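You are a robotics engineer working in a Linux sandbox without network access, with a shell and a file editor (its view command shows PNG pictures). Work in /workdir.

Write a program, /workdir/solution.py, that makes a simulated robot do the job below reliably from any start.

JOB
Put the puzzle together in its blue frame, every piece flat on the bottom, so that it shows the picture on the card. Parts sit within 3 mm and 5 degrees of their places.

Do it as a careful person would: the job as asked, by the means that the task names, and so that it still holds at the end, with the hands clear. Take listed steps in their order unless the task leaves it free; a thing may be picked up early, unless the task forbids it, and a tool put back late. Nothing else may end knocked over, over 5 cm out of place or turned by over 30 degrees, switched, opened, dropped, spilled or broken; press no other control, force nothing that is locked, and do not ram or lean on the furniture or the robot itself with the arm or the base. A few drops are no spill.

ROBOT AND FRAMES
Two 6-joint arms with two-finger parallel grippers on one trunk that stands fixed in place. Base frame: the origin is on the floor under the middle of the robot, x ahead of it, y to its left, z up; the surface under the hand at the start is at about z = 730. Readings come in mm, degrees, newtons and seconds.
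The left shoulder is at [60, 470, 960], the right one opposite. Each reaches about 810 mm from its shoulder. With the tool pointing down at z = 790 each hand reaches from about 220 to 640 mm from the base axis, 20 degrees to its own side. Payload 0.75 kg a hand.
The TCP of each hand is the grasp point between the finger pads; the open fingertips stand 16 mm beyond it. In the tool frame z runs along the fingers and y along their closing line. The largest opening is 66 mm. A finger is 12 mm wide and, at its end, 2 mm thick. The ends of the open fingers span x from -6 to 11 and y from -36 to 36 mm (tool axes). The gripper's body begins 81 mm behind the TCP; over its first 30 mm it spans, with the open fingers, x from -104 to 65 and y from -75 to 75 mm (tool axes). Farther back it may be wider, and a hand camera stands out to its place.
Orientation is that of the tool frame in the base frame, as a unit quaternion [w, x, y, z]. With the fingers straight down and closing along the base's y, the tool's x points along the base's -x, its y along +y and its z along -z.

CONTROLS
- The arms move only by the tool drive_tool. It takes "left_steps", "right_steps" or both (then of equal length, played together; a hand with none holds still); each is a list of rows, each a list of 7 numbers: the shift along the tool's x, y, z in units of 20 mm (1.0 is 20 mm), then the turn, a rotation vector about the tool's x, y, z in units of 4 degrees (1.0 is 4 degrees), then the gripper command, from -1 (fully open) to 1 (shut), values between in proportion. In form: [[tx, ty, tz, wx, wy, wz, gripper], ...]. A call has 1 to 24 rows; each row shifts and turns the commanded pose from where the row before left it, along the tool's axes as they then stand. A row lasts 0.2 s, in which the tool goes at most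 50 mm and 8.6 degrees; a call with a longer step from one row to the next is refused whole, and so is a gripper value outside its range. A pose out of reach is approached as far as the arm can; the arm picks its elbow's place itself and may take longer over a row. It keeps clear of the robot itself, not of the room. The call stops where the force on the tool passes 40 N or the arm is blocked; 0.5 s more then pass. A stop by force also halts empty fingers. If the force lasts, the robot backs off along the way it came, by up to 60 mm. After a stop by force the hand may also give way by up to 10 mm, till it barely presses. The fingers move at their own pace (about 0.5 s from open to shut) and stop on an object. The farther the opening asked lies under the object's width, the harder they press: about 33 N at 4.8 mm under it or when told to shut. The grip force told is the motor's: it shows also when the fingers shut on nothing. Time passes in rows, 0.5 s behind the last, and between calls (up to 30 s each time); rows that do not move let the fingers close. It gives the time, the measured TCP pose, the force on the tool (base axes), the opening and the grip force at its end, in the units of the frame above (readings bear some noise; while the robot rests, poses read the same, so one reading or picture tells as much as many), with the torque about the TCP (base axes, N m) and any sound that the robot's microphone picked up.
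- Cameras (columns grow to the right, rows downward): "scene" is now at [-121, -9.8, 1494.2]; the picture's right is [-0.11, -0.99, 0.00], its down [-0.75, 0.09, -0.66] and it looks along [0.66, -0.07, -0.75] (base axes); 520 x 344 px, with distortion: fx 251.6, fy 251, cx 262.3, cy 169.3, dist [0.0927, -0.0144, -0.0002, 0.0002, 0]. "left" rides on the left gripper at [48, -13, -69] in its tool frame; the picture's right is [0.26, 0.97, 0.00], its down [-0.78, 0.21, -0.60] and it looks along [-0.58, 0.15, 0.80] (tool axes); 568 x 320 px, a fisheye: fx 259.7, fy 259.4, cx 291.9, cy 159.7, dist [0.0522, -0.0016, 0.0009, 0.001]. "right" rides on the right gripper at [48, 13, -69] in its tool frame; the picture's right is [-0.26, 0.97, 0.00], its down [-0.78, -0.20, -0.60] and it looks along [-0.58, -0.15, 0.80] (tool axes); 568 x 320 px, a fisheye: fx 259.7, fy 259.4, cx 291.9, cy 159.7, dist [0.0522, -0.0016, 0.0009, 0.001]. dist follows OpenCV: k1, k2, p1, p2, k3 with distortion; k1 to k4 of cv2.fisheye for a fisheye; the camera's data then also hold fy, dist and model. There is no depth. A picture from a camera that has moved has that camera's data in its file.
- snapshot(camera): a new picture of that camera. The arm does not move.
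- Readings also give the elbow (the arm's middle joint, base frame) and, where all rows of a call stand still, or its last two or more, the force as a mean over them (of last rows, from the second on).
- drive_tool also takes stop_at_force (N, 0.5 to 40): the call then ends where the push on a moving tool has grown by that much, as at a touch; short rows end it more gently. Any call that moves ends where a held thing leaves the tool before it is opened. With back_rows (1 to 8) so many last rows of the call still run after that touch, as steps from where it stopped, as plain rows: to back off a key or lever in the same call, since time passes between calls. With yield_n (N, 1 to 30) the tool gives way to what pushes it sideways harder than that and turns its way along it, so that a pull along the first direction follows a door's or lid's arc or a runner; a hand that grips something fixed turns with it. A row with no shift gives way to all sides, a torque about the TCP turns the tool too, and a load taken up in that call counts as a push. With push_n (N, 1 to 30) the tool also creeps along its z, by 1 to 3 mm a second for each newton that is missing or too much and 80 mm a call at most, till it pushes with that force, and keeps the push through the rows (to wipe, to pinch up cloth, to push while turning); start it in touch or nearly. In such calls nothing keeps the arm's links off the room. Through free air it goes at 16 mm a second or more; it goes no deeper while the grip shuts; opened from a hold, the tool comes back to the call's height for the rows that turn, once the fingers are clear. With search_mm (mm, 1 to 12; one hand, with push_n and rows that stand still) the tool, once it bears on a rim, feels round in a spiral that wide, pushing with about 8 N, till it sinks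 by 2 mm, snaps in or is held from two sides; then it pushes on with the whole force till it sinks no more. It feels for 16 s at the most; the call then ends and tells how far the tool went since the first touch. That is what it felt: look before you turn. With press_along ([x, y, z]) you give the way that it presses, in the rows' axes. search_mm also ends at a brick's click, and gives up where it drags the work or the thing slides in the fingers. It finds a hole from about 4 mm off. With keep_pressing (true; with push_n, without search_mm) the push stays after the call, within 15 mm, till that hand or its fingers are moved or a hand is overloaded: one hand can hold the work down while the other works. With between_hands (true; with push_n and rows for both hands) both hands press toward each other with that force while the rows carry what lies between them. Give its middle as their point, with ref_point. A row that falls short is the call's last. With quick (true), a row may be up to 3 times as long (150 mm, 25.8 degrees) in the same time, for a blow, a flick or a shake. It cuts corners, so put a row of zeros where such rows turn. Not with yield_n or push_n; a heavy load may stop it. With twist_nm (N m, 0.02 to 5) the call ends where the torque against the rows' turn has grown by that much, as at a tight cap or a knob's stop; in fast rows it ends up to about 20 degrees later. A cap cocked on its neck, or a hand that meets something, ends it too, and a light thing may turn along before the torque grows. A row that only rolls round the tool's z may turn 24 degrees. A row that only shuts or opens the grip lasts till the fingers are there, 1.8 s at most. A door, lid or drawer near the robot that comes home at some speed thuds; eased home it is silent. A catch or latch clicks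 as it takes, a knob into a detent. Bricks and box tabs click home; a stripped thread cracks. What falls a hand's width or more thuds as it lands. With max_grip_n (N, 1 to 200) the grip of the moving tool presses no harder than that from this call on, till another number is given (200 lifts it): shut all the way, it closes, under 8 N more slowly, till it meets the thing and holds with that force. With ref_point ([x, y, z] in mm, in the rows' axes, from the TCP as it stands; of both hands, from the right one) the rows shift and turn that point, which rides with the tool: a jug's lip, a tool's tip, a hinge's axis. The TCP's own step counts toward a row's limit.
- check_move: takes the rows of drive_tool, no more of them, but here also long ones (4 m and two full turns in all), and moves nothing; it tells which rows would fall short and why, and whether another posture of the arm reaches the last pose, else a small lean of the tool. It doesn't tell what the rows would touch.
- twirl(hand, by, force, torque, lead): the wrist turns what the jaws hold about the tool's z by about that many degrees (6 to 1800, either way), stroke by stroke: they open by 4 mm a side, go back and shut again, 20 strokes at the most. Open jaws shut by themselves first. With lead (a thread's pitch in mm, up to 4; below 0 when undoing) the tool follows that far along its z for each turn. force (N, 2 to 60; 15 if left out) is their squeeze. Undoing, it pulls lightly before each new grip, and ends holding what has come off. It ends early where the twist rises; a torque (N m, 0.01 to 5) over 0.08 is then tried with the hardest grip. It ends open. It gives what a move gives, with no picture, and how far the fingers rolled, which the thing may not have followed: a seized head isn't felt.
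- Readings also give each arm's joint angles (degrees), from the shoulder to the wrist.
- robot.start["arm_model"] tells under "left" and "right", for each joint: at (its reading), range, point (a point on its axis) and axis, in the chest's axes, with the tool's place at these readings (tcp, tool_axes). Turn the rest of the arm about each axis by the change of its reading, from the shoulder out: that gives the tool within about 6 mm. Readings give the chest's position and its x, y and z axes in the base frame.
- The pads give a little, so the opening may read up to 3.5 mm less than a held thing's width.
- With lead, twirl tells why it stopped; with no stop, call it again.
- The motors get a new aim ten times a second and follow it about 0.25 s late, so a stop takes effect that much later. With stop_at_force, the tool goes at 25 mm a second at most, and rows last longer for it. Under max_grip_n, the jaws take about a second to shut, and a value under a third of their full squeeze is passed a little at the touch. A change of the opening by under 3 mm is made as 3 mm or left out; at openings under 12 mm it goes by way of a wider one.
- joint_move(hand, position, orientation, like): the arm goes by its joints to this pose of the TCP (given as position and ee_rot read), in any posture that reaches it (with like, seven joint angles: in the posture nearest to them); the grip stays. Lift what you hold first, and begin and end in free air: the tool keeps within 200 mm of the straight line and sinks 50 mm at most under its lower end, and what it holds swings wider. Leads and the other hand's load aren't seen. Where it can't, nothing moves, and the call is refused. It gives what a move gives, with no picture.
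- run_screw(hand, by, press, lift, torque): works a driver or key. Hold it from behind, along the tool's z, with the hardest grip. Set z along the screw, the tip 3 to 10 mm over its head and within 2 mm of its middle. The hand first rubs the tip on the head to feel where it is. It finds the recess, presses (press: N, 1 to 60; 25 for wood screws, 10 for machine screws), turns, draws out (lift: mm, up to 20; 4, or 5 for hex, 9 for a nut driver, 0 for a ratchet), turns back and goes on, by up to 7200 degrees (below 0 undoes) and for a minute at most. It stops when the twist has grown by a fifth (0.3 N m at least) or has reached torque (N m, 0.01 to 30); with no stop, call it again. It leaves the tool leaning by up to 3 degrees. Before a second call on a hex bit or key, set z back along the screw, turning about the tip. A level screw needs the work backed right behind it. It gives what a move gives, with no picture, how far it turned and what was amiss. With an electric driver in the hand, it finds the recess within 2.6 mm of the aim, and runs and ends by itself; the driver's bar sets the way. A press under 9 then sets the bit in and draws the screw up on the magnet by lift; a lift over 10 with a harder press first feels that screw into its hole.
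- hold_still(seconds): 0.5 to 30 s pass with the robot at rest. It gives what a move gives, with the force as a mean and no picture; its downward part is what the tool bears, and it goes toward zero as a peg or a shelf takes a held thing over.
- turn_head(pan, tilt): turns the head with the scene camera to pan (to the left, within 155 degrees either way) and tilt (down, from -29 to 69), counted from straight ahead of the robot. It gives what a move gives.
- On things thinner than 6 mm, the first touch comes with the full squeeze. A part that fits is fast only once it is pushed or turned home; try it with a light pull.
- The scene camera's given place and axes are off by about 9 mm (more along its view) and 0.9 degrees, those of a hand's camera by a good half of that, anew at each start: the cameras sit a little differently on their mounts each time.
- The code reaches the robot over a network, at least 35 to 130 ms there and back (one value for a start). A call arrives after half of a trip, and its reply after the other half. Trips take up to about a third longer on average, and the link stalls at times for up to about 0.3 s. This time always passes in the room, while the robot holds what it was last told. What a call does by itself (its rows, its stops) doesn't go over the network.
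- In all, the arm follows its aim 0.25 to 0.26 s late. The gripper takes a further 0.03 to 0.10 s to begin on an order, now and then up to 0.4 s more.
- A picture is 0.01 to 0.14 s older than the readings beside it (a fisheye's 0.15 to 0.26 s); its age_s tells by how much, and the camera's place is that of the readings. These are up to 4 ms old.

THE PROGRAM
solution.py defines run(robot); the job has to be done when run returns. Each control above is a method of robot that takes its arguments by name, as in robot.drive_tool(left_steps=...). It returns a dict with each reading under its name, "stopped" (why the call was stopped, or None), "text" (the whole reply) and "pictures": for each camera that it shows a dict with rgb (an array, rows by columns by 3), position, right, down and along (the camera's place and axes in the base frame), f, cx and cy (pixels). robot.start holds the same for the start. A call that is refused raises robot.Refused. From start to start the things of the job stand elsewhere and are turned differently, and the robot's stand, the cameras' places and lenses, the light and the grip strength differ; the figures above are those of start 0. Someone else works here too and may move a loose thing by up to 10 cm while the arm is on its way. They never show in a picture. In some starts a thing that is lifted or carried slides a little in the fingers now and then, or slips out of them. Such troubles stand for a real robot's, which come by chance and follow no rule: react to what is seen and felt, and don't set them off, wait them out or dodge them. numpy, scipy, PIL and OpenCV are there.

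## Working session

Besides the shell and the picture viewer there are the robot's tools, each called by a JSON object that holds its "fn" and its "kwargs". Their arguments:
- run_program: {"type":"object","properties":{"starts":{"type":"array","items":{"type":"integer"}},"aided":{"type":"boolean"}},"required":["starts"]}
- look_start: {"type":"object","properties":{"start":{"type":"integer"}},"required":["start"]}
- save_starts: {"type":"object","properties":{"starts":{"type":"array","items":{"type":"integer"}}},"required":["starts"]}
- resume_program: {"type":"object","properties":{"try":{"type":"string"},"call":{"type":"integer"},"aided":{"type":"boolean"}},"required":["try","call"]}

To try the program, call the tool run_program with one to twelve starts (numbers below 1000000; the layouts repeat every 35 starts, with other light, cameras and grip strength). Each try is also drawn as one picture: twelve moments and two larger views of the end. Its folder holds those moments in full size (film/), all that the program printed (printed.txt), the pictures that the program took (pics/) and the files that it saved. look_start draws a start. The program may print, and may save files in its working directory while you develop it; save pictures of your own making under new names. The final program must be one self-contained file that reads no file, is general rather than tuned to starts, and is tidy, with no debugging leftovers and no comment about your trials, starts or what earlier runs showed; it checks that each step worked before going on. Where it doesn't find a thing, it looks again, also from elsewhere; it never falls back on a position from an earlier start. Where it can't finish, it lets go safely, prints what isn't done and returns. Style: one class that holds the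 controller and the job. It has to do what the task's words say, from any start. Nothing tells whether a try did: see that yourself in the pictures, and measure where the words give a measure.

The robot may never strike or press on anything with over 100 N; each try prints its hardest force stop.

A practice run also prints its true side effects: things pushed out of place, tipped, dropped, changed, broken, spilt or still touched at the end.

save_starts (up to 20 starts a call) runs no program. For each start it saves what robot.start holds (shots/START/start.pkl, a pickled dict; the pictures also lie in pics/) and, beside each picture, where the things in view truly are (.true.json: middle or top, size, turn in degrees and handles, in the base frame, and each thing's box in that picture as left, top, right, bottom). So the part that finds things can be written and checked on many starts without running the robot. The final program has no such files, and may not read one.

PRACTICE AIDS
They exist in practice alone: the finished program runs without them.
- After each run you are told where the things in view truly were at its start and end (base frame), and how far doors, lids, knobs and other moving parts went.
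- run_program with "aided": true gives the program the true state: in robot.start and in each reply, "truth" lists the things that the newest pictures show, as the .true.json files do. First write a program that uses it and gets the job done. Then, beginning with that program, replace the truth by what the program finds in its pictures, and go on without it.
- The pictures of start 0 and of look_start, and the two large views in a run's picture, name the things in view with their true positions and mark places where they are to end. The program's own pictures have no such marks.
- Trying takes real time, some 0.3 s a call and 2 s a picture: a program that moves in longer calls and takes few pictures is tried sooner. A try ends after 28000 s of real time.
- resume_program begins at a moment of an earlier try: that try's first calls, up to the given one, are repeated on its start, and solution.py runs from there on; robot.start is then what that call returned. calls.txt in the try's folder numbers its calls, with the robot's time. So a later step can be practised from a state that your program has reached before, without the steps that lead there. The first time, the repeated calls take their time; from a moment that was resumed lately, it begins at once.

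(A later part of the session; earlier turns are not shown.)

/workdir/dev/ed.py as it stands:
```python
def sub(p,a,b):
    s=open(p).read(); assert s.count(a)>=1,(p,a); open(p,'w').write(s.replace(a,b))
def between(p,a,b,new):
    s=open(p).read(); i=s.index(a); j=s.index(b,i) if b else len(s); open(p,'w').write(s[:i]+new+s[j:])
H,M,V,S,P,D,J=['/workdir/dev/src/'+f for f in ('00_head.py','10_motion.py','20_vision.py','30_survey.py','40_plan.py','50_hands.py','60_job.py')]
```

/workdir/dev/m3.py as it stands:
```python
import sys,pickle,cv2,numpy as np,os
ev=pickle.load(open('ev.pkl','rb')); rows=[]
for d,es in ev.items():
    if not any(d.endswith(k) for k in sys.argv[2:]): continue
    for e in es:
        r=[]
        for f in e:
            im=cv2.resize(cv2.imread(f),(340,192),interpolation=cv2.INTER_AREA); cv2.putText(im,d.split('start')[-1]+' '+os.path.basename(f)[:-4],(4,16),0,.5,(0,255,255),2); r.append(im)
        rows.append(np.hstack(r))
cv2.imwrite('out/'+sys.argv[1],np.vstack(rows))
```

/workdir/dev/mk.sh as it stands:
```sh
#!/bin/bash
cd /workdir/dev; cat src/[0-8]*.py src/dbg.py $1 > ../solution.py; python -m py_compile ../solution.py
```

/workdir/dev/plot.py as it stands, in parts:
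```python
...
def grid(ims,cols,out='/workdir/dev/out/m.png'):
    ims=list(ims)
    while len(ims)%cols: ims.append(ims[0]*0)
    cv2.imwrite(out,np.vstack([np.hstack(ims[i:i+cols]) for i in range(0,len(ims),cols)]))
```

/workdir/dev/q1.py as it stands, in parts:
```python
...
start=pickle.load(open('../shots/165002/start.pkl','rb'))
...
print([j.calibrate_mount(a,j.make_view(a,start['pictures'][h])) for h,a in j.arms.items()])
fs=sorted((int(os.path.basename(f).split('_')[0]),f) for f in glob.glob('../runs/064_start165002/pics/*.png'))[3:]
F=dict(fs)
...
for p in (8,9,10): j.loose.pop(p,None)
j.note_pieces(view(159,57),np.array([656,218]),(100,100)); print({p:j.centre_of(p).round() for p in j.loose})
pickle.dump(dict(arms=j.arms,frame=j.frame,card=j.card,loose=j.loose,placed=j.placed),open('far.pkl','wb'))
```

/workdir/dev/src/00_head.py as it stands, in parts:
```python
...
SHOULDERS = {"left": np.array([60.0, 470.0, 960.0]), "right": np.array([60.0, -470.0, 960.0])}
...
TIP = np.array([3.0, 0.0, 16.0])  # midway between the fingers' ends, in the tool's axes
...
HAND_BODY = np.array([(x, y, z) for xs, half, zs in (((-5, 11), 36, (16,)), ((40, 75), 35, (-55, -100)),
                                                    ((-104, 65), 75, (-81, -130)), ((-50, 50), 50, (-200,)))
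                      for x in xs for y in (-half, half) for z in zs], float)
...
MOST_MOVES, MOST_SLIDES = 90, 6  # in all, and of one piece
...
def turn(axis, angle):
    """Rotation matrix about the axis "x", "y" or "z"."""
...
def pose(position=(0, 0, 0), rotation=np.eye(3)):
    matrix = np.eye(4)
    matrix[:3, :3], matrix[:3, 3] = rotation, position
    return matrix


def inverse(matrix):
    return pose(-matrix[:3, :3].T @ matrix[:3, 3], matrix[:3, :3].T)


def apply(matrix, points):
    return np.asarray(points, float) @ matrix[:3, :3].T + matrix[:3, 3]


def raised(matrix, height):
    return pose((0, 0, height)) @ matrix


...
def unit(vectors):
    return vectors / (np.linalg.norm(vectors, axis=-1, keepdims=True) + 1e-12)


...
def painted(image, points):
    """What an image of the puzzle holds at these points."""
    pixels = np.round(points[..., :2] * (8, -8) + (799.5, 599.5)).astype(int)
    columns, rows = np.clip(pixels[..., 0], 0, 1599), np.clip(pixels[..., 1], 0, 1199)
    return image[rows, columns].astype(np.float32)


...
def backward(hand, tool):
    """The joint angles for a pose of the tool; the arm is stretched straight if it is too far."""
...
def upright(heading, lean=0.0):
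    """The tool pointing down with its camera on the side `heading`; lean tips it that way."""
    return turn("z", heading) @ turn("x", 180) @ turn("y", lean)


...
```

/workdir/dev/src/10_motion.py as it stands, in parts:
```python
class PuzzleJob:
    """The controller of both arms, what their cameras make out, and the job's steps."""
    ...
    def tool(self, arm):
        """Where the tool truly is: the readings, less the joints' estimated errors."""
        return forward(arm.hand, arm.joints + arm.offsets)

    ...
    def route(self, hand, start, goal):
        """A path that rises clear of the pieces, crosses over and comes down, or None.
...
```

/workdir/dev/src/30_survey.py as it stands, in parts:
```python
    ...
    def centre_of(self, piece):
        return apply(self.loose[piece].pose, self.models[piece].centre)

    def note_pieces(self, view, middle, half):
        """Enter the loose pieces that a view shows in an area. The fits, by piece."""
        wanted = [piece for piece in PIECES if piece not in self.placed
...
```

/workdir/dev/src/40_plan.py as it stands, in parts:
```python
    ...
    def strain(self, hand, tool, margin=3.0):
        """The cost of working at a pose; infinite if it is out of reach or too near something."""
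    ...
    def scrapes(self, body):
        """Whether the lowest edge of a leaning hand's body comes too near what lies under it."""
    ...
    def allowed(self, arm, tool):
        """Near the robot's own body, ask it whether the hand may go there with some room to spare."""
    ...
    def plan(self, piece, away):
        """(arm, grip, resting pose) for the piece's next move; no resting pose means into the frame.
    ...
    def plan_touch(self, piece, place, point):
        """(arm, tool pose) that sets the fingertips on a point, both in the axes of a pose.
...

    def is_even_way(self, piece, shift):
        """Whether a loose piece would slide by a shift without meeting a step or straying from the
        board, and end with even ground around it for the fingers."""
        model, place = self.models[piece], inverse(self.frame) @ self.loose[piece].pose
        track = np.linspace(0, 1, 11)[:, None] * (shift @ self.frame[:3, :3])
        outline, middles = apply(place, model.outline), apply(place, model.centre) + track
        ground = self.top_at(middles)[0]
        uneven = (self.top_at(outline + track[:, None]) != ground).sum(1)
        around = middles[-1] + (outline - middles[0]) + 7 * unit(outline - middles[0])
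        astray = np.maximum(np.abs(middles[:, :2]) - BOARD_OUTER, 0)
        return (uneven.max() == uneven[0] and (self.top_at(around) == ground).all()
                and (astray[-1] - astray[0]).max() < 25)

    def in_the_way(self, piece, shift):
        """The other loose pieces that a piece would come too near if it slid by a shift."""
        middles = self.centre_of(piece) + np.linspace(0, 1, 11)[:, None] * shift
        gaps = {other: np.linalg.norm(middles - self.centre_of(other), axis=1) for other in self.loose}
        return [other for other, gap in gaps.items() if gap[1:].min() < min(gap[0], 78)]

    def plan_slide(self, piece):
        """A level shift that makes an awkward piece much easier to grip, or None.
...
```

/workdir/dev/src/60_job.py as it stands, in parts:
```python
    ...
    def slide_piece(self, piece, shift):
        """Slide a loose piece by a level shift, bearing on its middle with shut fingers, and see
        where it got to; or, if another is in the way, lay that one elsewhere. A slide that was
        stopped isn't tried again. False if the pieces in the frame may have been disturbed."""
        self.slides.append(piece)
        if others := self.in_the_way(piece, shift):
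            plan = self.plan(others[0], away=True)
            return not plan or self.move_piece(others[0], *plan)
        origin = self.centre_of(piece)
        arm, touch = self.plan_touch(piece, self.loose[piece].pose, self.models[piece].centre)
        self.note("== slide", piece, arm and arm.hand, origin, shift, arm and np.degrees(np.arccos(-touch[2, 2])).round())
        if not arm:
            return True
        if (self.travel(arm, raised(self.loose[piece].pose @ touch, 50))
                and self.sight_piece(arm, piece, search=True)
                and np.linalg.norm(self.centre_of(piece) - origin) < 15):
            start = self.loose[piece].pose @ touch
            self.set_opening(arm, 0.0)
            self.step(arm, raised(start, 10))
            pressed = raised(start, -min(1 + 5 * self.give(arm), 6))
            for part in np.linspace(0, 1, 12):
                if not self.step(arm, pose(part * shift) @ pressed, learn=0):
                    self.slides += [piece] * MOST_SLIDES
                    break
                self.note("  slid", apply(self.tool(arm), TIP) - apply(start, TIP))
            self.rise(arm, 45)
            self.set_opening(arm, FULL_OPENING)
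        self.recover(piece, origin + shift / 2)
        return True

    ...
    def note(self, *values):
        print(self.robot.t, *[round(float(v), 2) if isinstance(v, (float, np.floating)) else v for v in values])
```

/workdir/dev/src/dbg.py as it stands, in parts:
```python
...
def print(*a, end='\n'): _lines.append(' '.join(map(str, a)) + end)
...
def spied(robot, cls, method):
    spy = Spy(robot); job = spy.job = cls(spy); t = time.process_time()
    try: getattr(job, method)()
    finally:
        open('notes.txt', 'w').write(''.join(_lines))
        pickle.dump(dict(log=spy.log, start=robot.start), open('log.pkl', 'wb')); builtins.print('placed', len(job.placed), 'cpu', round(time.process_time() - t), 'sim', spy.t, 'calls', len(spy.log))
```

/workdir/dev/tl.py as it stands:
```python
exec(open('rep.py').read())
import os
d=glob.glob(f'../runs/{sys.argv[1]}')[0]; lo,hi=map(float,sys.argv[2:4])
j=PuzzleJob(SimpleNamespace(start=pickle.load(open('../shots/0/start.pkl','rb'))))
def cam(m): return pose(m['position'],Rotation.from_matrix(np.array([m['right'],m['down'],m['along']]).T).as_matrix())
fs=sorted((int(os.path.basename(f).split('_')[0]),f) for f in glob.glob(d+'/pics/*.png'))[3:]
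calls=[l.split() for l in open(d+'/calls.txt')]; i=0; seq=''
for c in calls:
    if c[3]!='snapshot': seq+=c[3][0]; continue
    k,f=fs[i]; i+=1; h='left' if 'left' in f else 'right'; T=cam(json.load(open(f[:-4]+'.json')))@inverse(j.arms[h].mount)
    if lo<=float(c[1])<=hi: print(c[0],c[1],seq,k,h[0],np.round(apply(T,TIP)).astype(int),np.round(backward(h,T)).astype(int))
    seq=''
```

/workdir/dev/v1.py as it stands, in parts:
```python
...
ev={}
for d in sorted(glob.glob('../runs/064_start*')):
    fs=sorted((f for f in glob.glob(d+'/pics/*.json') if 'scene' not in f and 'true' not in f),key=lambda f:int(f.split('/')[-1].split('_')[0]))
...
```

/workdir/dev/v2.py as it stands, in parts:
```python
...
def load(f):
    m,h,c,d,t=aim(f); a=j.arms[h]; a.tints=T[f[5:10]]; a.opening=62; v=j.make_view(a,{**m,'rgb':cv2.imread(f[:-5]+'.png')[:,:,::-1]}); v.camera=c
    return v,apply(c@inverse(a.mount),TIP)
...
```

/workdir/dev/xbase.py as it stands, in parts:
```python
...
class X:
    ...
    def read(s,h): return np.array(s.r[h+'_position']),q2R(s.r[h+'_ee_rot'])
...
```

{"fn": "run_program", "kwargs": {"starts": [188028,189020,190012,191004,192031,193023,194015,195007,196034,197026,198018,199010]}}

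```text
start 188028: the program ran to its end; ended at 801 s after 655 calls; force stops 0; side effects: none; picture: runs/070_start188028/film.png
truly, at the start (base frame, mm): puzzle piece middle [269.0, 192.0, 747.0], turned 78.0 degrees; puzzle piece middle [275.0, 20.0, 747.0], turned 104.0 degrees; puzzle piece middle [397.0, -387.0, 747.0], turned -27.0 degrees; puzzle piece middle [534.0, -11.0, 747.0], turned 82.0 degrees; puzzle piece middle [552.0, -553.0, 745.0], turned 68.0 degrees; puzzle piece middle [275.0, -522.0, 747.0], turned -120.0 degrees; puzzle piece middle [467.0, 173.0, 747.0], turned -42.0 degrees; puzzle piece middle [399.0, -565.0, 744.0], turned 0.0 degrees; puzzle piece middle [581.0, 72.0, 743.0], turned -5.0 degrees; puzzle piece middle [347.0, 141.0, 747.0], turned -98.0 degrees; puzzle piece middle [494.0, -344.0, 747.0], turned 9.0 degrees; puzzle piece middle [307.0, -372.0, 747.0], turned -78.0 degrees; puzzle frame middle [380.0, -175.0, 745.0], turned -90.0 degrees; cream project board middle [380.0, -175.0, 737.0], turned -90.0 degrees
truly, at the end (base frame, mm): puzzle piece middle [331.0, -103.0, 752.0], turned -91.0 degrees; puzzle piece middle [381.0, -96.0, 752.0], turned -90.0 degrees; puzzle piece middle [432.0, -103.0, 752.0], turned -90.0 degrees; puzzle piece middle [337.0, -147.0, 752.0], turned -90.0 degrees; puzzle piece middle [381.0, -147.0, 752.0], turned -90.0 degrees; puzzle piece middle [426.0, -147.0, 752.0], turned -90.0 degrees; puzzle piece middle [331.0, -198.0, 752.0], turned -90.0 degrees; puzzle piece middle [382.0, -198.0, 752.0], turned -90.0 degrees; puzzle piece middle [665.0, 44.0, 738.0], turned -13.0 degrees; puzzle piece middle [338.0, -248.0, 752.0], turned -90.0 degrees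; puzzle piece middle [382.0, -241.0, 752.0], turned -90.0 degrees; puzzle piece middle [426.0, -248.0, 752.0], turned -90.0 degrees; harbour picture card middle [683.0, -279.0, 841.0], turned -85.0 degrees
Not done: pieces [10] are not in their places.

start 189020: the program ran to its end; ended at 741 s after 656 calls; force stops 0; side effects: none; picture: runs/070_start189020/film.png
truly, at the start (base frame, mm): puzzle piece middle [282.0, 186.0, 747.0], turned 6.0 degrees; puzzle piece middle [266.0, 100.0, 747.0], turned 179.0 degrees; puzzle piece middle [531.0, -206.0, 747.0], turned 114.0 degrees; puzzle piece middle [526.0, 76.0, 747.0], turned 7.0 degrees; puzzle piece middle [505.0, -484.0, 747.0], turned 0.0 degrees; puzzle piece middle [263.0, -506.0, 744.0], turned 90.0 degrees; puzzle piece middle [572.0, 203.0, 743.0], turned 133.0 degrees; puzzle piece middle [388.0, -509.0, 744.0], turned -93.0 degrees; puzzle piece middle [435.0, 275.0, 743.0], turned -33.0 degrees; puzzle piece middle [389.0, 105.0, 747.0], turned -173.0 degrees; puzzle piece middle [485.0, -313.0, 747.0], turned -94.0 degrees; puzzle piece middle [348.0, -396.0, 747.0], turned -10.0 degrees; puzzle frame middle [380.0, -125.0, 745.0], turned -90.0 degrees; cream project board middle [380.0, -125.0, 737.0], turned -90.0 degrees
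truly, at the end (base frame, mm): puzzle piece middle [329.0, -55.0, 752.0], turned -90.0 degrees; puzzle piece middle [380.0, -48.0, 752.0], turned -90.0 degrees; puzzle piece middle [431.0, -55.0, 752.0], turned -90.0 degrees; puzzle piece middle [336.0, -98.0, 752.0], turned -90.0 degrees; puzzle piece middle [380.0, -99.0, 752.0], turned -91.0 degrees; puzzle piece middle [424.0, -99.0, 752.0], turned -90.0 degrees; puzzle piece middle [329.0, -150.0, 752.0], turned -90.0 degrees; puzzle piece middle [380.0, -150.0, 752.0], turned -90.0 degrees; puzzle piece middle [431.0, -150.0, 752.0], turned -90.0 degrees; puzzle piece middle [336.0, -199.0, 752.0], turned -90.0 degrees; puzzle piece middle [379.0, -193.0, 752.0], turned -91.0 degrees; puzzle piece middle [424.0, -200.0, 752.0], turned -90.0 degrees
The puzzle is complete.

start 190012: the program ran to its end; ended at 688 s after 604 calls; force stops 0; side effects: none; picture: runs/070_start190012/film.png
truly, at the start (base frame, mm): puzzle piece middle [333.0, 233.0, 747.0], turned -6.0 degrees; puzzle piece middle [325.0, 70.0, 747.0], turned 104.0 degrees; puzzle piece middle [372.0, -309.0, 747.0], turned 144.0 degrees; puzzle piece middle [536.0, 76.0, 747.0], turned -10.0 degrees; puzzle piece middle [608.0, -463.0, 745.0], turned 65.0 degrees; puzzle piece middle [332.0, -520.0, 743.0], turned -38.0 degrees; puzzle piece middle [439.0, 224.0, 747.0], turned 81.0 degrees; puzzle piece middle [419.0, -467.0, 747.0], turned -12.0 degrees; puzzle piece middle [577.0, 227.0, 747.0], turned -80.0 degrees; puzzle piece middle [624.0, 135.0, 743.0], turned -112.0 degrees; puzzle piece middle [581.0, -232.0, 747.0], turned -81.0 degrees; puzzle piece middle [555.0, -330.0, 747.0], turned 5.0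 degrees; puzzle frame middle [430.0, -125.0, 745.0], turned -90.0 degrees; cream project board middle [430.0, -125.0, 737.0], turned -90.0 degrees
truly, at the end (base frame, mm): puzzle piece middle [380.0, -54.0, 752.0], turned -90.0 degrees; puzzle piece middle [431.0, -47.0, 752.0], turned -90.0 degrees; puzzle piece middle [482.0, -55.0, 752.0], turned -90.0 degrees; puzzle piece middle [387.0, -98.0, 752.0], turned -90.0 degrees; puzzle piece middle [431.0, -98.0, 752.0], turned -90.0 degrees; puzzle piece middle [475.0, -98.0, 752.0], turned -90.0 degrees; puzzle piece middle [380.0, -148.0, 752.0], turned -89.0 degrees; puzzle piece middle [431.0, -149.0, 752.0], turned -91.0 degrees; puzzle piece middle [482.0, -149.0, 752.0], turned -90.0 degrees; puzzle piece middle [387.0, -198.0, 752.0], turned -91.0 degrees; puzzle piece middle [431.0, -192.0, 752.0], turned -90.0 degrees; puzzle piece middle [475.0, -199.0, 752.0], turned -91.0 degrees
The puzzle is complete.

start 191004: the program ran to its end; ended at 623 s after 547 calls; force stops 0; side effects: none; picture: runs/070_start191004/film.png
truly, at the start (base frame, mm): puzzle piece middle [325.0, 65.0, 747.0], turned 142.0 degrees; puzzle piece middle [325.0, -30.0, 747.0], turned 104.0 degrees; puzzle piece middle [444.0, -400.0, 747.0], turned -148.0 degrees; puzzle piece middle [537.0, -49.0, 747.0], turned -57.0 degrees; puzzle piece middle [398.0, -670.0, 738.0], turned 149.0 degrees; puzzle piece middle [304.0, -582.0, 747.0], turned -180.0 degrees; puzzle piece middle [505.0, 210.0, 738.0], turned -165.0 degrees; puzzle piece middle [549.0, -676.0, 738.0], turned -85.0 degrees; puzzle piece middle [628.0, 80.0, 743.0], turned -15.0 degrees; puzzle piece middle [426.0, 53.0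, 747.0], turned -117.0 degrees; puzzle piece middle [597.0, -481.0, 747.0], turned -68.0 degrees; puzzle piece middle [371.0, -486.0, 747.0], turned 90.0 degrees; puzzle frame middle [430.0, -225.0, 745.0], turned -90.0 degrees; cream project board middle [430.0, -225.0, 737.0], turned -90.0 degrees
truly, at the end (base frame, mm): puzzle piece middle [379.0, -155.0, 752.0], turned -89.0 degrees; puzzle piece middle [430.0, -148.0, 752.0], turned -90.0 degrees; puzzle piece middle [481.0, -155.0, 752.0], turned -90.0 degrees; puzzle piece middle [386.0, -199.0, 752.0], turned -90.0 degrees; puzzle piece middle [430.0, -199.0, 752.0], turned -90.0 degrees; puzzle piece middle [474.0, -199.0, 752.0], turned -90.0 degrees; puzzle piece middle [380.0, -250.0, 752.0], turned -90.0 degrees; puzzle piece middle [431.0, -250.0, 752.0], turned -90.0 degrees; puzzle piece middle [481.0, -250.0, 752.0], turned -90.0 degrees; puzzle piece middle [387.0, -299.0, 752.0], turned -90.0 degrees; puzzle piece middle [430.0, -293.0, 752.0], turned -90.0 degrees; puzzle piece middle [475.0, -300.0, 752.0], turned -90.0 degrees; puzzle frame middle [430.0, -225.0, 745.0], turned -90.0 degrees; cream project board middle [430.0, -225.0, 737.0], turned -90.0 degrees
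The puzzle is complete.

start 192031: the program ran to its end; ended at 747 s after 644 calls; force stops 0; side effects: none; picture: runs/070_start192031/film.png
truly, at the start (base frame, mm): puzzle piece middle [332.0, 136.0, 747.0], turned 6.0 degrees; puzzle piece middle [328.0, 40.0, 747.0], turned 68.0 degrees; puzzle piece middle [441.0, -405.0, 747.0], turned -2.0 degrees; puzzle piece middle [414.0, 185.0, 747.0], turned -153.0 degrees; puzzle piece middle [579.0, -603.0, 738.0], turned 60.0 degrees; puzzle piece middle [356.0, -582.0, 738.0], turned 124.0 degrees; puzzle piece middle [603.0, 182.0, 746.0], turned -13.0 degrees; puzzle piece middle [448.0, -573.0, 743.0], turned -7.0 degrees; puzzle piece middle [630.0, 90.0, 738.0], turned 102.0 degrees; puzzle piece middle [434.0, 64.0, 747.0], turned 133.0 degrees; puzzle piece middle [540.0, -342.0, 747.0], turned -163.0 degrees; puzzle piece middle [336.0, -354.0, 747.0], turned 83.0 degrees; puzzle frame middle [430.0, -175.0, 745.0], turned -90.0 degrees; cream project board middle [430.0, -175.0, 737.0], turned -90.0 degrees
truly, at the end (base frame, mm): puzzle piece middle [380.0, -104.0, 752.0], turned -90.0 degrees; puzzle piece middle [431.0, -98.0, 752.0], turned -90.0 degrees; puzzle piece middle [482.0, -105.0, 752.0], turned -90.0 degrees; puzzle piece middle [387.0, -148.0, 752.0], turned -90.0 degrees; puzzle piece middle [431.0, -148.0, 752.0], turned -90.0 degrees; puzzle piece middle [475.0, -149.0, 752.0], turned -90.0 degrees; puzzle piece middle [380.0, -199.0, 752.0], turned -91.0 degrees; puzzle piece middle [431.0, -199.0, 752.0], turned -90.0 degrees; puzzle piece middle [481.0, -200.0, 752.0], turned -90.0 degrees; puzzle piece middle [386.0, -248.0, 752.0], turned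 -90.0 degrees; puzzle piece middle [430.0, -242.0, 752.0], turned -91.0 degrees; puzzle piece middle [474.0, -250.0, 752.0], turned -91.0 degrees
The puzzle is complete.

start 193023: the program ran to its end; ended at 647 s after 532 calls; force stops 0; side effects: none; picture: runs/070_start193023/film.png
truly, at the start (base frame, mm): puzzle piece middle [282.0, 186.0, 747.0], turned 6.0 degrees; puzzle piece middle [275.0, 70.0, 747.0], turned 104.0 degrees; puzzle piece middle [407.0, -323.0, 747.0], turned 178.0 degrees; puzzle piece middle [345.0, 280.0, 738.0], turned 129.0 degrees; puzzle piece middle [532.0, -403.0, 747.0], turned -170.0 degrees; puzzle piece middle [271.0, -502.0, 746.0], turned -136.0 degrees; puzzle piece middle [517.0, 306.0, 738.0], turned 166.0 degrees; puzzle piece middle [495.0, -558.0, 738.0], turned 81.0 degrees; puzzle piece middle [548.0, 165.0, 747.0], turned -47.0 degrees; puzzle piece middle [401.0, 91.0, 747.0], turned -84.0 degrees; puzzle piece middle [518.0, -281.0, 747.0], turned 83.0 degrees; puzzle piece middle [548.0, -198.0, 747.0], turned 77.0 degrees; puzzle frame middle [380.0, -125.0, 745.0], turned -90.0 degrees; cream project board middle [380.0, -125.0, 737.0], turned -90.0 degrees; harbour picture card middle [702.0, -173.0, 841.0], turned -84.0 degrees
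truly, at the end (base frame, mm): puzzle piece middle [329.0, -55.0, 752.0], turned -90.0 degrees; puzzle piece middle [380.0, -48.0, 752.0], turned -90.0 degrees; puzzle piece middle [431.0, -55.0, 752.0], turned -90.0 degrees; puzzle piece middle [336.0, -98.0, 752.0], turned -90.0 degrees; puzzle piece middle [380.0, -99.0, 752.0], turned -90.0 degrees; puzzle piece middle [424.0, -99.0, 752.0], turned -90.0 degrees; puzzle piece middle [329.0, -150.0, 752.0], turned -90.0 degrees; puzzle piece middle [380.0, -150.0, 752.0], turned -90.0 degrees; puzzle piece middle [431.0, -150.0, 752.0], turned -90.0 degrees; puzzle piece middle [336.0, -199.0, 752.0], turned -89.0 degrees; puzzle piece middle [380.0, -192.0, 752.0], turned -91.0 degrees; puzzle piece middle [424.0, -200.0, 752.0], turned -91.0 degrees
The puzzle is complete.

start 194015: the program ran to its end; ended at 622 s after 584 calls; force stops 0; side effects: none; picture: runs/070_start194015/film.png
truly, at the start (base frame, mm): puzzle piece middle [282.0, 36.0, 747.0], turned 6.0 degrees; puzzle piece middle [272.0, -55.0, 747.0], turned -174.0 degrees; puzzle piece middle [434.0, -455.0, 747.0], turned 82.0 degrees; puzzle piece middle [400.0, -67.0, 747.0], turned 125.0 degrees; puzzle piece middle [534.0, -628.0, 747.0], turned 28.0 degrees; puzzle piece middle [294.0, -692.0, 738.0], turned -16.0 degrees; puzzle piece middle [407.0, 105.0, 745.0], turned 11.0 degrees; puzzle piece middle [327.0, -570.0, 747.0], turned -120.0 degrees; puzzle piece middle [559.0, 12.0, 745.0], turned 171.0 degrees; puzzle piece middle [514.0, 120.0, 743.0], turned 176.0 degrees; puzzle piece middle [532.0, -526.0, 747.0], turned 119.0 degrees; puzzle piece middle [355.0, -457.0, 747.0], turned -79.0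 degrees; puzzle frame middle [380.0, -275.0, 745.0], turned -90.0 degrees; cream project board middle [380.0, -275.0, 737.0], turned -90.0 degrees
truly, at the end (base frame, mm): puzzle piece middle [330.0, -204.0, 752.0], turned -90.0 degrees; puzzle piece middle [380.0, -198.0, 752.0], turned -91.0 degrees; puzzle piece middle [431.0, -205.0, 752.0], turned -90.0 degrees; puzzle piece middle [336.0, -248.0, 752.0], turned -90.0 degrees; puzzle piece middle [380.0, -248.0, 752.0], turned -91.0 degrees; puzzle piece middle [424.0, -249.0, 752.0], turned -90.0 degrees; puzzle piece middle [329.0, -299.0, 752.0], turned -91.0 degrees; puzzle piece middle [379.0, -299.0, 752.0], turned -91.0 degrees; puzzle piece middle [430.0, -300.0, 752.0], turned -91.0 degrees; puzzle piece middle [335.0, -348.0, 752.0], turned -91.0 degrees; puzzle piece middle [379.0, -342.0, 752.0], turned -91.0 degrees; puzzle piece middle [423.0, -350.0, 752.0], turned -91.0 degrees; puzzle frame middle [379.0, -275.0, 745.0], turned -90.0 degrees; cream project board middle [380.0, -275.0, 737.0], turned -90.0 degrees
The puzzle is complete.

start 195007: the program ran to its end; ended at 604 s after 536 calls; force stops 0; side effects: none; picture: runs/070_start195007/film.png
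truly, at the start (base frame, mm): puzzle piece middle [221.0, 110.0, 747.0], turned 173.0 degrees; puzzle piece middle [225.0, -30.0, 747.0], turned 104.0 degrees; puzzle piece middle [337.0, -419.0, 747.0], turned 7.0 degrees; puzzle piece middle [524.0, 26.0, 743.0], turned 16.0 degrees; puzzle piece middle [471.0, -579.0, 747.0], turned -155.0 degrees; puzzle piece middle [250.0, -626.0, 738.0], turned -101.0 degrees; puzzle piece middle [325.0, 132.0, 747.0], turned -108.0 degrees; puzzle piece middle [342.0, -599.0, 746.0], turned 81.0 degrees; puzzle piece middle [427.0, 128.0, 747.0], turned -31.0 degrees; puzzle piece middle [440.0, -37.0, 747.0], turned 159.0 degrees; puzzle piece middle [485.0, -427.0, 747.0], turned 115.0 degrees; puzzle piece middle [254.0, -436.0, 747.0], turned -13.0 degrees; puzzle frame middle [330.0, -225.0, 745.0], turned -90.0 degrees; cream project board middle [330.0, -225.0, 737.0], turned -90.0 degrees; harbour picture card middle [676.0, -255.0, 841.0], turned -87.0 degrees
truly, at the end (base frame, mm): puzzle piece middle [279.0, -154.0, 752.0], turned -90.0 degrees; puzzle piece middle [330.0, -148.0, 752.0], turned -90.0 degrees; puzzle piece middle [381.0, -155.0, 752.0], turned -90.0 degrees; puzzle piece middle [286.0, -198.0, 752.0], turned -90.0 degrees; puzzle piece middle [330.0, -198.0, 752.0], turned -91.0 degrees; puzzle piece middle [374.0, -199.0, 752.0], turned -90.0 degrees; puzzle piece middle [278.0, -249.0, 752.0], turned -91.0 degrees; puzzle piece middle [329.0, -249.0, 752.0], turned -91.0 degrees; puzzle piece middle [380.0, -250.0, 752.0], turned -90.0 degrees; puzzle piece middle [284.0, -298.0, 752.0], turned -91.0 degrees; puzzle piece middle [328.0, -292.0, 752.0], turned -91.0 degrees; puzzle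 piece middle [373.0, -300.0, 752.0], turned -91.0 degrees; puzzle frame middle [329.0, -225.0, 745.0], turned -90.0 degrees
The puzzle is complete.

start 196034: the program ran to its end; ended at 615 s after 523 calls; force stops 0; side effects: none; picture: runs/070_start196034/film.png
truly, at the start (base frame, mm): puzzle piece middle [332.0, 86.0, 747.0], turned 6.0 degrees; puzzle piece middle [325.0, -30.0, 747.0], turned 104.0 degrees; puzzle piece middle [447.0, -491.0, 747.0], turned -73.0 degrees; puzzle piece middle [429.0, 48.0, 747.0], turned -42.0 degrees; puzzle piece middle [534.0, -567.0, 747.0], turned -123.0 degrees; puzzle piece middle [318.0, -549.0, 747.0], turned 172.0 degrees; puzzle piece middle [389.0, 182.0, 738.0], turned 19.0 degrees; puzzle piece middle [419.0, -585.0, 747.0], turned 21.0 degrees; puzzle piece middle [529.0, -27.0, 747.0], turned -90.0 degrees; puzzle piece middle [613.0, 83.0, 744.0], turned -80.0 degrees; puzzle piece middle [557.0, -455.0, 747.0], turned -142.0 degrees; puzzle piece middle [332.0, -421.0, 747.0], turned 79.0 degrees; puzzle frame middle [430.0, -225.0, 745.0], turned -90.0 degrees; cream project board middle [430.0, -225.0, 737.0], turned -90.0 degrees
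truly, at the end (base frame, mm): puzzle piece middle [379.0, -155.0, 752.0], turned -89.0 degrees; puzzle piece middle [430.0, -148.0, 752.0], turned -90.0 degrees; puzzle piece middle [481.0, -155.0, 752.0], turned -90.0 degrees; puzzle piece middle [386.0, -199.0, 752.0], turned -90.0 degrees; puzzle piece middle [430.0, -199.0, 752.0], turned -89.0 degrees; puzzle piece middle [474.0, -199.0, 752.0], turned -90.0 degrees; puzzle piece middle [379.0, -250.0, 752.0], turned -90.0 degrees; puzzle piece middle [431.0, -250.0, 752.0], turned -90.0 degrees; puzzle piece middle [481.0, -250.0, 752.0], turned -90.0 degrees; puzzle piece middle [386.0, -299.0, 752.0], turned -90.0 degrees; puzzle piece middle [430.0, -292.0, 752.0], turned -90.0 degrees; puzzle piece middle [474.0, -299.0, 752.0], turned -91.0 degrees; puzzle frame middle [430.0, -225.0, 745.0], turned -90.0 degrees; cream project board middle [430.0, -225.0, 737.0], turned -90.0 degrees
The puzzle is complete.

start 197026: the program ran to its end; ended at 688 s after 613 calls; force stops 0; side effects: none; picture: runs/070_start197026/film.png
truly, at the start (base frame, mm): puzzle piece middle [279.0, 179.0, 747.0], turned -20.0 degrees; puzzle piece middle [278.0, 47.0, 747.0], turned 110.0 degrees; puzzle piece middle [387.0, -369.0, 747.0], turned 7.0 degrees; puzzle piece middle [516.0, 22.0, 747.0], turned -14.0 degrees; puzzle piece middle [471.0, -541.0, 747.0], turned 144.0 degrees; puzzle piece middle [349.0, -581.0, 742.0], turned -14.0 degrees; puzzle piece middle [414.0, 278.0, 738.0], turned -97.0 degrees; puzzle piece middle [309.0, -486.0, 747.0], turned -180.0 degrees; puzzle piece middle [495.0, 157.0, 747.0], turned -44.0 degrees; puzzle piece middle [380.0, 13.0, 747.0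], turned 179.0 degrees; puzzle piece middle [460.0, -390.0, 747.0], turned 88.0 degrees; puzzle piece middle [281.0, -371.0, 747.0], turned 79.0 degrees; puzzle frame middle [380.0, -175.0, 745.0], turned -90.0 degrees; cream project board middle [380.0, -175.0, 737.0], turned -90.0 degrees
truly, at the end (base frame, mm): puzzle piece middle [330.0, -105.0, 752.0], turned -90.0 degrees; puzzle piece middle [380.0, -98.0, 752.0], turned -90.0 degrees; puzzle piece middle [431.0, -105.0, 752.0], turned -90.0 degrees; puzzle piece middle [337.0, -149.0, 752.0], turned -90.0 degrees; puzzle piece middle [381.0, -148.0, 752.0], turned -89.0 degrees; puzzle piece middle [425.0, -148.0, 752.0], turned -90.0 degrees; puzzle piece middle [331.0, -199.0, 752.0], turned -90.0 degrees; puzzle piece middle [381.0, -199.0, 752.0], turned -90.0 degrees; puzzle piece middle [432.0, -199.0, 752.0], turned -90.0 degrees; puzzle piece middle [338.0, -249.0, 752.0], turned -90.0 degrees; puzzle piece middle [381.0, -242.0, 752.0], turned -90.0 degrees; puzzle piece middle [425.0, -249.0, 752.0], turned -90.0 degrees; harbour picture card middle [673.0, -289.0, 841.0], turned -84.0 degrees
The puzzle is complete.

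start 198018: the program ran to its end; ended at 700 s after 622 calls; force stops 0; side effects: none; picture: runs/070_start198018/film.png
truly, at the start (base frame, mm): puzzle piece middle [267.0, 194.0, 747.0], turned -155.0 degrees; puzzle piece middle [275.0, 70.0, 747.0], turned 104.0 degrees; puzzle piece middle [401.0, -343.0, 747.0], turned 54.0 degrees; puzzle piece middle [520.0, 256.0, 745.0], turned 84.0 degrees; puzzle piece middle [542.0, -433.0, 747.0], turned 114.0 degrees; puzzle piece middle [386.0, -520.0, 743.0], turned 37.0 degrees; puzzle piece middle [573.0, 142.0, 743.0], turned -61.0 degrees; puzzle piece middle [295.0, -454.0, 747.0], turned -20.0 degrees; puzzle piece middle [397.0, 312.0, 738.0], turned -50.0 degrees; puzzle piece middle [429.0, 142.0, 747.0], turned 44.0 degrees; puzzle piece middle [527.0, -59.0, 747.0], turned 110.0 degrees; puzzle piece middle [297.0, -348.0, 747.0], turned 129.0 degrees; puzzle frame middle [380.0, -125.0, 745.0], turned -90.0 degrees; cream project board middle [380.0, -125.0, 737.0], turned -90.0 degrees; harbour picture card middle [693.0, -242.0, 841.0], turned -86.0 degrees
truly, at the end (base frame, mm): puzzle piece middle [329.0, -55.0, 752.0], turned -90.0 degrees; puzzle piece middle [379.0, -49.0, 752.0], turned -90.0 degrees; puzzle piece middle [430.0, -55.0, 752.0], turned -90.0 degrees; puzzle piece middle [335.0, -99.0, 752.0], turned -90.0 degrees; puzzle piece middle [379.0, -99.0, 752.0], turned -90.0 degrees; puzzle piece middle [424.0, -99.0, 752.0], turned -90.0 degrees; puzzle piece middle [329.0, -150.0, 752.0], turned -90.0 degrees; puzzle piece middle [379.0, -150.0, 752.0], turned -90.0 degrees; puzzle piece middle [430.0, -150.0, 752.0], turned -90.0 degrees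; puzzle piece middle [335.0, -199.0, 752.0], turned -90.0 degrees; puzzle piece middle [379.0, -193.0, 752.0], turned -91.0 degrees; puzzle piece middle [423.0, -200.0, 752.0], turned -91.0 degrees
The puzzle is complete.

start 199010: the program ran to its end; ended at 658 s after 607 calls; force stops 0; side effects: none; picture: runs/070_start199010/film.png
truly, at the start (base frame, mm): puzzle piece middle [315.0, 137.0, 747.0], turned -67.0 degrees; puzzle piece middle [325.0, -30.0, 747.0], turned 104.0 degrees; puzzle piece middle [458.0, -497.0, 747.0], turned -57.0 degrees; puzzle piece middle [556.0, -19.0, 747.0], turned 111.0 degrees; puzzle piece middle [569.0, -600.0, 746.0], turned -85.0 degrees; puzzle piece middle [327.0, -506.0, 747.0], turned -90.0 degrees; puzzle piece middle [629.0, 133.0, 743.0], turned -177.0 degrees; puzzle piece middle [414.0, -635.0, 738.0], turned -105.0 degrees; puzzle piece middle [499.0, 127.0, 747.0], turned 86.0 degrees; puzzle piece middle [416.0, 51.0, 747.0], turned -14.0 degrees; puzzle piece middle [605.0, -378.0, 746.0], turned -10.0 degrees; puzzle piece middle [340.0, -427.0, 747.0], turned -103.0 degrees; puzzle frame middle [430.0, -225.0, 745.0], turned -90.0 degrees; cream project board middle [430.0, -225.0, 737.0], turned -90.0 degrees
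truly, at the end (base frame, mm): puzzle piece middle [380.0, -155.0, 752.0], turned -90.0 degrees; puzzle piece middle [431.0, -148.0, 752.0], turned -90.0 degrees; puzzle piece middle [481.0, -155.0, 752.0], turned -90.0 degrees; puzzle piece middle [387.0, -198.0, 752.0], turned -90.0 degrees; puzzle piece middle [430.0, -199.0, 752.0], turned -90.0 degrees; puzzle piece middle [475.0, -199.0, 752.0], turned -90.0 degrees; puzzle piece middle [380.0, -249.0, 752.0], turned -91.0 degrees; puzzle piece middle [430.0, -250.0, 752.0], turned -90.0 degrees; puzzle piece middle [481.0, -250.0, 752.0], turned -91.0 degrees; puzzle piece middle [386.0, -299.0, 752.0], turned -90.0 degrees; puzzle piece middle [430.0, -292.0, 752.0], turned -91.0 degrees; puzzle piece middle [474.0, -300.0, 752.0], turned -90.0 degrees; puzzle frame middle [430.0, -225.0, 745.0], turned -90.0 degrees; cream project board middle [430.0, -225.0, 737.0], turned -90.0 degrees
The puzzle is complete.
```

```bash
cd /workdir/dev; B=$(ls -d ../runs/*_start188028 | tail -1 | xargs basename | cut -c1-3); echo $B; sed -i "s/064_start/${B}_start/" v1.py; python v1.py; python m3.py last.png 188028 189020 190012 191004 192031 193023 194015 195007 196034 197026 198018 199010; for d in ../runs/${B}_*; do python tl.py $(basename $d) 0 9999 > out/tl_$(basename $d).txt; done; python -c "
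import cv2; print(cv2.imread('out/last.png').shape)"
```

```text
070
188028 n/a searches 1 | 189020 0.9mm 0.5deg searches 1 | 190012 1.3mm 0.6deg searches 0 | 191004 0.8mm 0.7deg searches 0 | 192031 1.3mm 1.1deg searches 1 | 193023 1.1mm 0.6deg searches 0 | 194015 1.5mm 0.7deg searches 0 | 195007 1.3mm 1.0deg searches 0 | 196034 0.9mm 0.7deg searches 0 | 197026 1.2mm 0.5deg searches 1 | 198018 1.7mm 1.2deg searches 1 | 199010 0.8mm 0.6deg searches 0 | (960, 1360, 3)
```

```bash
cd /workdir/dev; mkdir -p keep; cp -r ../runs/070_start188028/pics keep/188028; grep " l \[" out/tl_070_start188028.txt | head -50
```

```text
17 32.3 dd 21 l [ 373  -30 1067] [ -49   24   61  -27   65 -133]
19 33.8 d 23 l [ 370   22 1021] [ -42   15   88  -45   52 -112]
21 35.5 d 26 l [363  63 995] [-35  11 106 -70  50 -82]
23 41.7 d 29 l [254 135 964] [-52   7  98 -13  76 -95]
25 44.3 d 31 l [371 188 967] [ -37    8   96  -11   69 -124]
27 46.5 d 33 l [510 122 963] [ -33   41   44  -11   89 -125]
113 146.3 dddd 134 l [574  72 794] [-43  61  42  19  62 133]
115 148.0 d 136 l [539  59 889] [-49  47  53  27  63 122]
118 158.6 dd 140 l [566 126 824] [-21  52  61 -47  61 -90]
200 251.7 dccdd 230 l [268 180 794] [ -50   16  123  -11   37 -119]
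202 253.6 d 232 l [268 183 761] [ -50   21  124  -13   32 -117]
204 255.1 d 234 l [266 182 745] [ -50   24  124  -14   29 -115]
207 258.2 dd 237 l [267 180 780] [ -50   18  123  -12   35 -117]
210 267.8 dd 241 l [319  20 779] [-65  42  78  14  57 108]
215 273.7 dddd 246 l [320  21 778] [-64  43  77  11  59 110]
216 274.1  247 l [320  21 778] [-64  43  77  11  59 110]
264 337.2 dcdd 298 l [524  -9 795] [-53  61  44  28  55 121]
266 339.1 d 301 l [531  -7 763] [-53  66  40  29  55 121]
268 340.3 d 303 l [529 -10 750] [-53  68  38  29  55 121]
270 341.4 d 305 l [530  -9 751] [-53  68  39  30  55 120]
272 342.4 d 307 l [529  -8 749] [-53  68  40  30  54 120]
275 345.1 dd 310 l [527  -8 783] [-53  64  40  28  58 122]
278 355.6 dd 313 l [330  35 779] [ -50   33  102  -43   30 -103]
283 361.4 dddd 319 l [331  35 774] [ -50   34  101  -44   30 -103]
284 361.8  320 l [331  35 774] [ -50   34  101  -44   30 -103]
502 624.9 dcdd 548 l [461 182 792] [-37  48  65   3  79   4]
504 626.6 d 550 l [469 181 764] [-36  52  63   3  77   4]
506 628.0 d 552 l [469 181 751] [-37  53  63   3  75   3]
508 629.1 d 554 l [467 181 748] [-37  53  63   3  75   3]
511 631.7 dd 557 l [466 182 780] [-37  50  63   3  79   4]
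513 634.4 d 559 l [311  29 780] [-64  51  61   7  79  24]
518 639.4 dddd 565 l [310  29 776] [-64  52  60   7  79  23]
519 639.7  566 l [310  29 776] [-64  52  60   7  79  23]
589 721.7 dccddd 638 l [354 145 795] [-53  26 104  13  44 126]
591 723.5 d 640 l [356 144 763] [-52  30 105  13  39 126]
593 725.0 d 642 l [356 144 747] [-52  33 105  14  37 124]
595 726.1 d 644 l [354 147 747] [-52  32 105  14  38 124]
598 729.3 dd 647 l [354 147 778] [-52  29 105  13  43 126]
600 733.3 d 649 l [309  36 778] [-63  50  64   7  78  24]
605 738.4 dddd 654 l [312  30 781] [-63  50  62   7  77  24]
606 738.8  655 l [312  30 781] [-63  50  62   7  77  24]
```

View /workdir/dev/out/last.png

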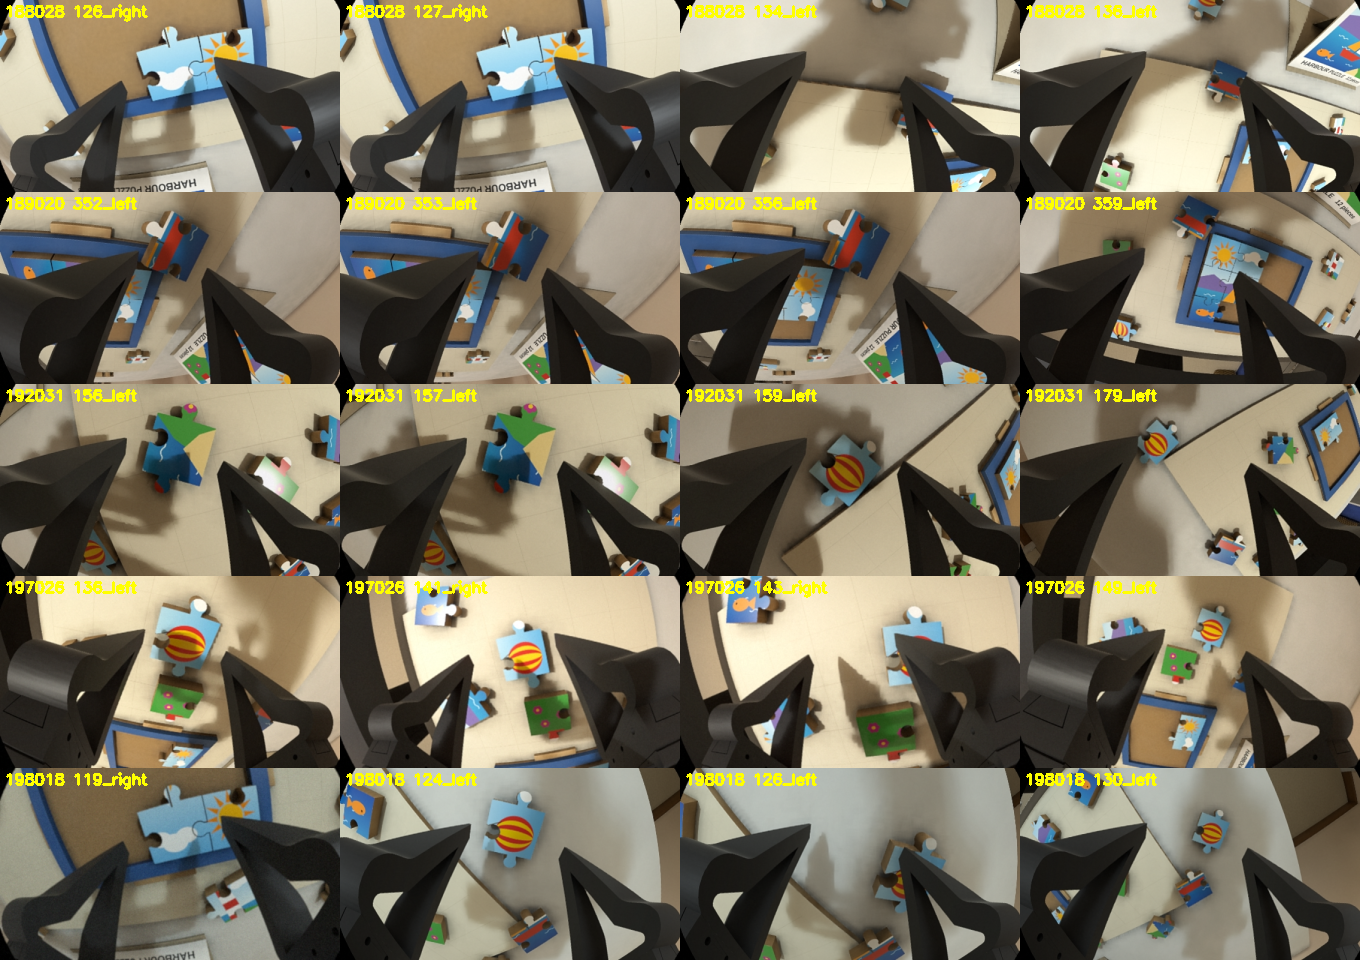

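{"fn": "save_starts", "kwargs": {"starts": [188028]}}

```text
shots/188028: start.pkl, pics/000_scene.true.json, pics/000_right.true.json, pics/000_left.true.json
```

```bash
cd /workdir/dev; sed -e "s#../runs/064_start165002/pics#keep/188028#; s/165002/188028/g; s/view(159,57),np.array(\[656,218\])/view(140,61),np.array([665,44])/; s/far.pkl/far2.pkl/" q1.py > q3.py; python q3.py
cat > q4.py <<'EOF'
exec(open('rep.py').read())
PuzzleJob.note=lambda s,*a: print(*a)
j=PuzzleJob(SimpleNamespace(start=pickle.load(open('../shots/0/start.pkl','rb'))))
for k,v in pickle.load(open('far2.pkl','rb')).items(): setattr(j,k,v)
j.allowed=lambda *a:True
now=j.loose[10].pose; s=j.plan_slide(10); print(s, s is not None and j.in_the_way(10,s), j.plan(10,False), j.plan_touch(10,now,j.models[10].centre)[1])
c=j.centre_of(10); d=unit((c-SHOULDERS['left'])*(1,1,0)); h=np.degrees(np.arctan2(d[1],d[0])); print(np.linalg.norm((c-SHOULDERS['left'])[:2]))
for others in (True,False):
  if not others: j.loose={10:j.loose[10]}
  for lean,roll in ((33,20),(40,20),(40,180),(40,90),(45,90),(45,-90),(48,90),(50,90),(52,90)):
    out=[]
    for margin in (3,1.5):
        R=[r for r in range(600,760,2) for rot in [upright(h,lean)@turn('z',roll)] if j.strain('left',pose(np.r_[(SHOULDERS['left']+r*d)[:2],c[2]]-rot@TIP,rot),margin)<np.inf]
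        out.append((min(R),max(R)) if R else None)
    print(others,lean,roll,out)
EOF
python q4.py
```

```text
[np.True_, np.True_]
[ 389.04 -173.84  760.4 ] [ 689.31 -276.42  855.81] [array([ 1.05, -0.4 ,  0.09, -2.41, -1.37,  2.79]), array([ 0.24,  0.18, -0.48, -0.5 , -1.97,  1.28])]
{7: array([ 511., -341.,  757.]), 1: array([550., -10., 754.]), 6: array([ 410., -565.,  753.]), 11: array([ 324., -369.,  757.]), 4: array([282.,  21., 757.]), 0: array([276., 188., 753.]), 3: array([349., 142., 754.]), 2: array([474., 175., 755.]), 5: array([ 563., -553.,  754.]), 10: array([673.,  46., 750.])}
HARD 10 inf 3.8142375872659056 [-55.    95.26   0.  ]
[-55.    95.26   0.  ] [] None None
745.0566268836188
True 33 20 [(600, 606), (600, 606)]
True 40 20 [None, None]
True 40 180 [(674, 714), (674, 720)]
True 40 90 [(648, 716), (640, 720)]
True 45 90 [(692, 724), (686, 730)]
True 45 -90 [(692, 724), (686, 730)]
True 48 90 [(716, 728), (710, 734)]
True 50 90 [(730, 730), (724, 736)]
True 52 90 [None, (736, 738)]
False 33 20 [(600, 702), (600, 706)]
False 40 20 [None, None]
False 40 180 [(644, 714), (636, 720)]
False 40 90 [(648, 716), (640, 720)]
False 45 90 [(692, 724), (686, 730)]
False 45 -90 [(692, 724), (686, 730)]
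False 48 90 [(716, 728), (710, 734)]
False 50 90 [(730, 730), (724, 736)]
False 52 90 [None, (736, 738)]
```

```bash
cd /workdir/dev; cat > /tmp/e.py <<'EOF'
from ed import *
sub(P,'''    def is_even_way(self''','''    def plan_stretch(self, piece):
        """(arm, tool pose in the piece's axes) that just gets the fingertips onto a far piece: on its
        near side, with the hand laid over sideways. (None, None) if neither arm can."""
        model, place = self.models[piece], self.loose[piece].pose
        spots = model.centre + grid(np.arange(-20, 21), np.arange(-20, 21), [0])
        spots = spots[painted(cv2.erode(model.mask, np.ones((97, 97)), borderValue=0), spots) > 0]
        for lean, aside, roll, arm in itertools.product(range(32, 51, 2), (0, -12, 12), (90, -90),
                                                        self.arms.values()):
            outward = (model.centre - apply(inverse(place), SHOULDERS[arm.hand])) * (1, 1, 0)
            rotation = upright(np.degrees(np.arctan2(outward[1], outward[0])) + aside, lean) @ turn("z", roll)
            touch = pose(spots[(spots @ outward).argmin()] - rotation @ TIP, rotation)
            if self.strain(arm.hand, place @ touch, margin=2.5) < np.inf and self.allowed(arm, place @ touch):
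                return arm, touch
        return None, None

    def is_even_way(self''')
sub(J,'''self.models[piece].centre)
        self.note("== slide"''','''self.models[piece].centre)
        if not arm:
            arm, touch = self.plan_stretch(piece)
        self.note("== slide"''')
sub(J,'''            for part in np.linspace(0, 1, 12):
''','''            for part in np.linspace(0, 1, 12):
                if self.scrapes(apply(raised(pose(part * shift) @ start, 4), HAND_BODY)[4:]):
                    break
''')
EOF
python < /tmp/e.py; head -6 q4.py > q5.py; cat >> q5.py <<'EOF'
a,t=j.plan_stretch(10); print(a.hand,backward(a.hand,now@t),np.degrees(np.arccos(-t[2,2])),apply(t,TIP)-j.models[10].centre)
print([j.scrapes(apply(raised(pose(p*s)@now@t,4),HAND_BODY)[4:]) for p in np.linspace(0,1,12)], j.route('left',j.tool(a),raised(now@t,50)) is not None)
EOF
python q5.py
cat > e9.py <<'EOF'
def run(robot):
    robot.start['pictures']={h:robot.snapshot(camera=h)['pictures'][h] for h in ('left','right')}
    def go(self):
        self.placed={8:np.eye(4),9:np.eye(4)}
        global MOST_MOVES; MOST_MOVES=5
        self.run()
        builtins.print(''.join(l for l in _lines if any(k in l for k in ('STOP','GIVE','RECOV','ELSEW','VANI','PRESS','FAILED','WEDG','slid','HARD','==','done','complete'))))
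    PuzzleJob.go=go; spied(robot,PuzzleJob,'go')
EOF
./mk.sh e9.py
```

```text
HARD 10 inf 3.8142375872659056 [-55.    95.26   0.  ]
[-55.    95.26   0.  ] [] None None
left [-33.29  66.23  47.38  -2.69  22.69 -86.7 ] 44.0 [-17.  18.   0.]
[np.False_, np.False_, np.False_, np.False_, np.False_, np.False_, np.False_, np.False_, np.False_, np.False_, np.False_, np.False_] True
```

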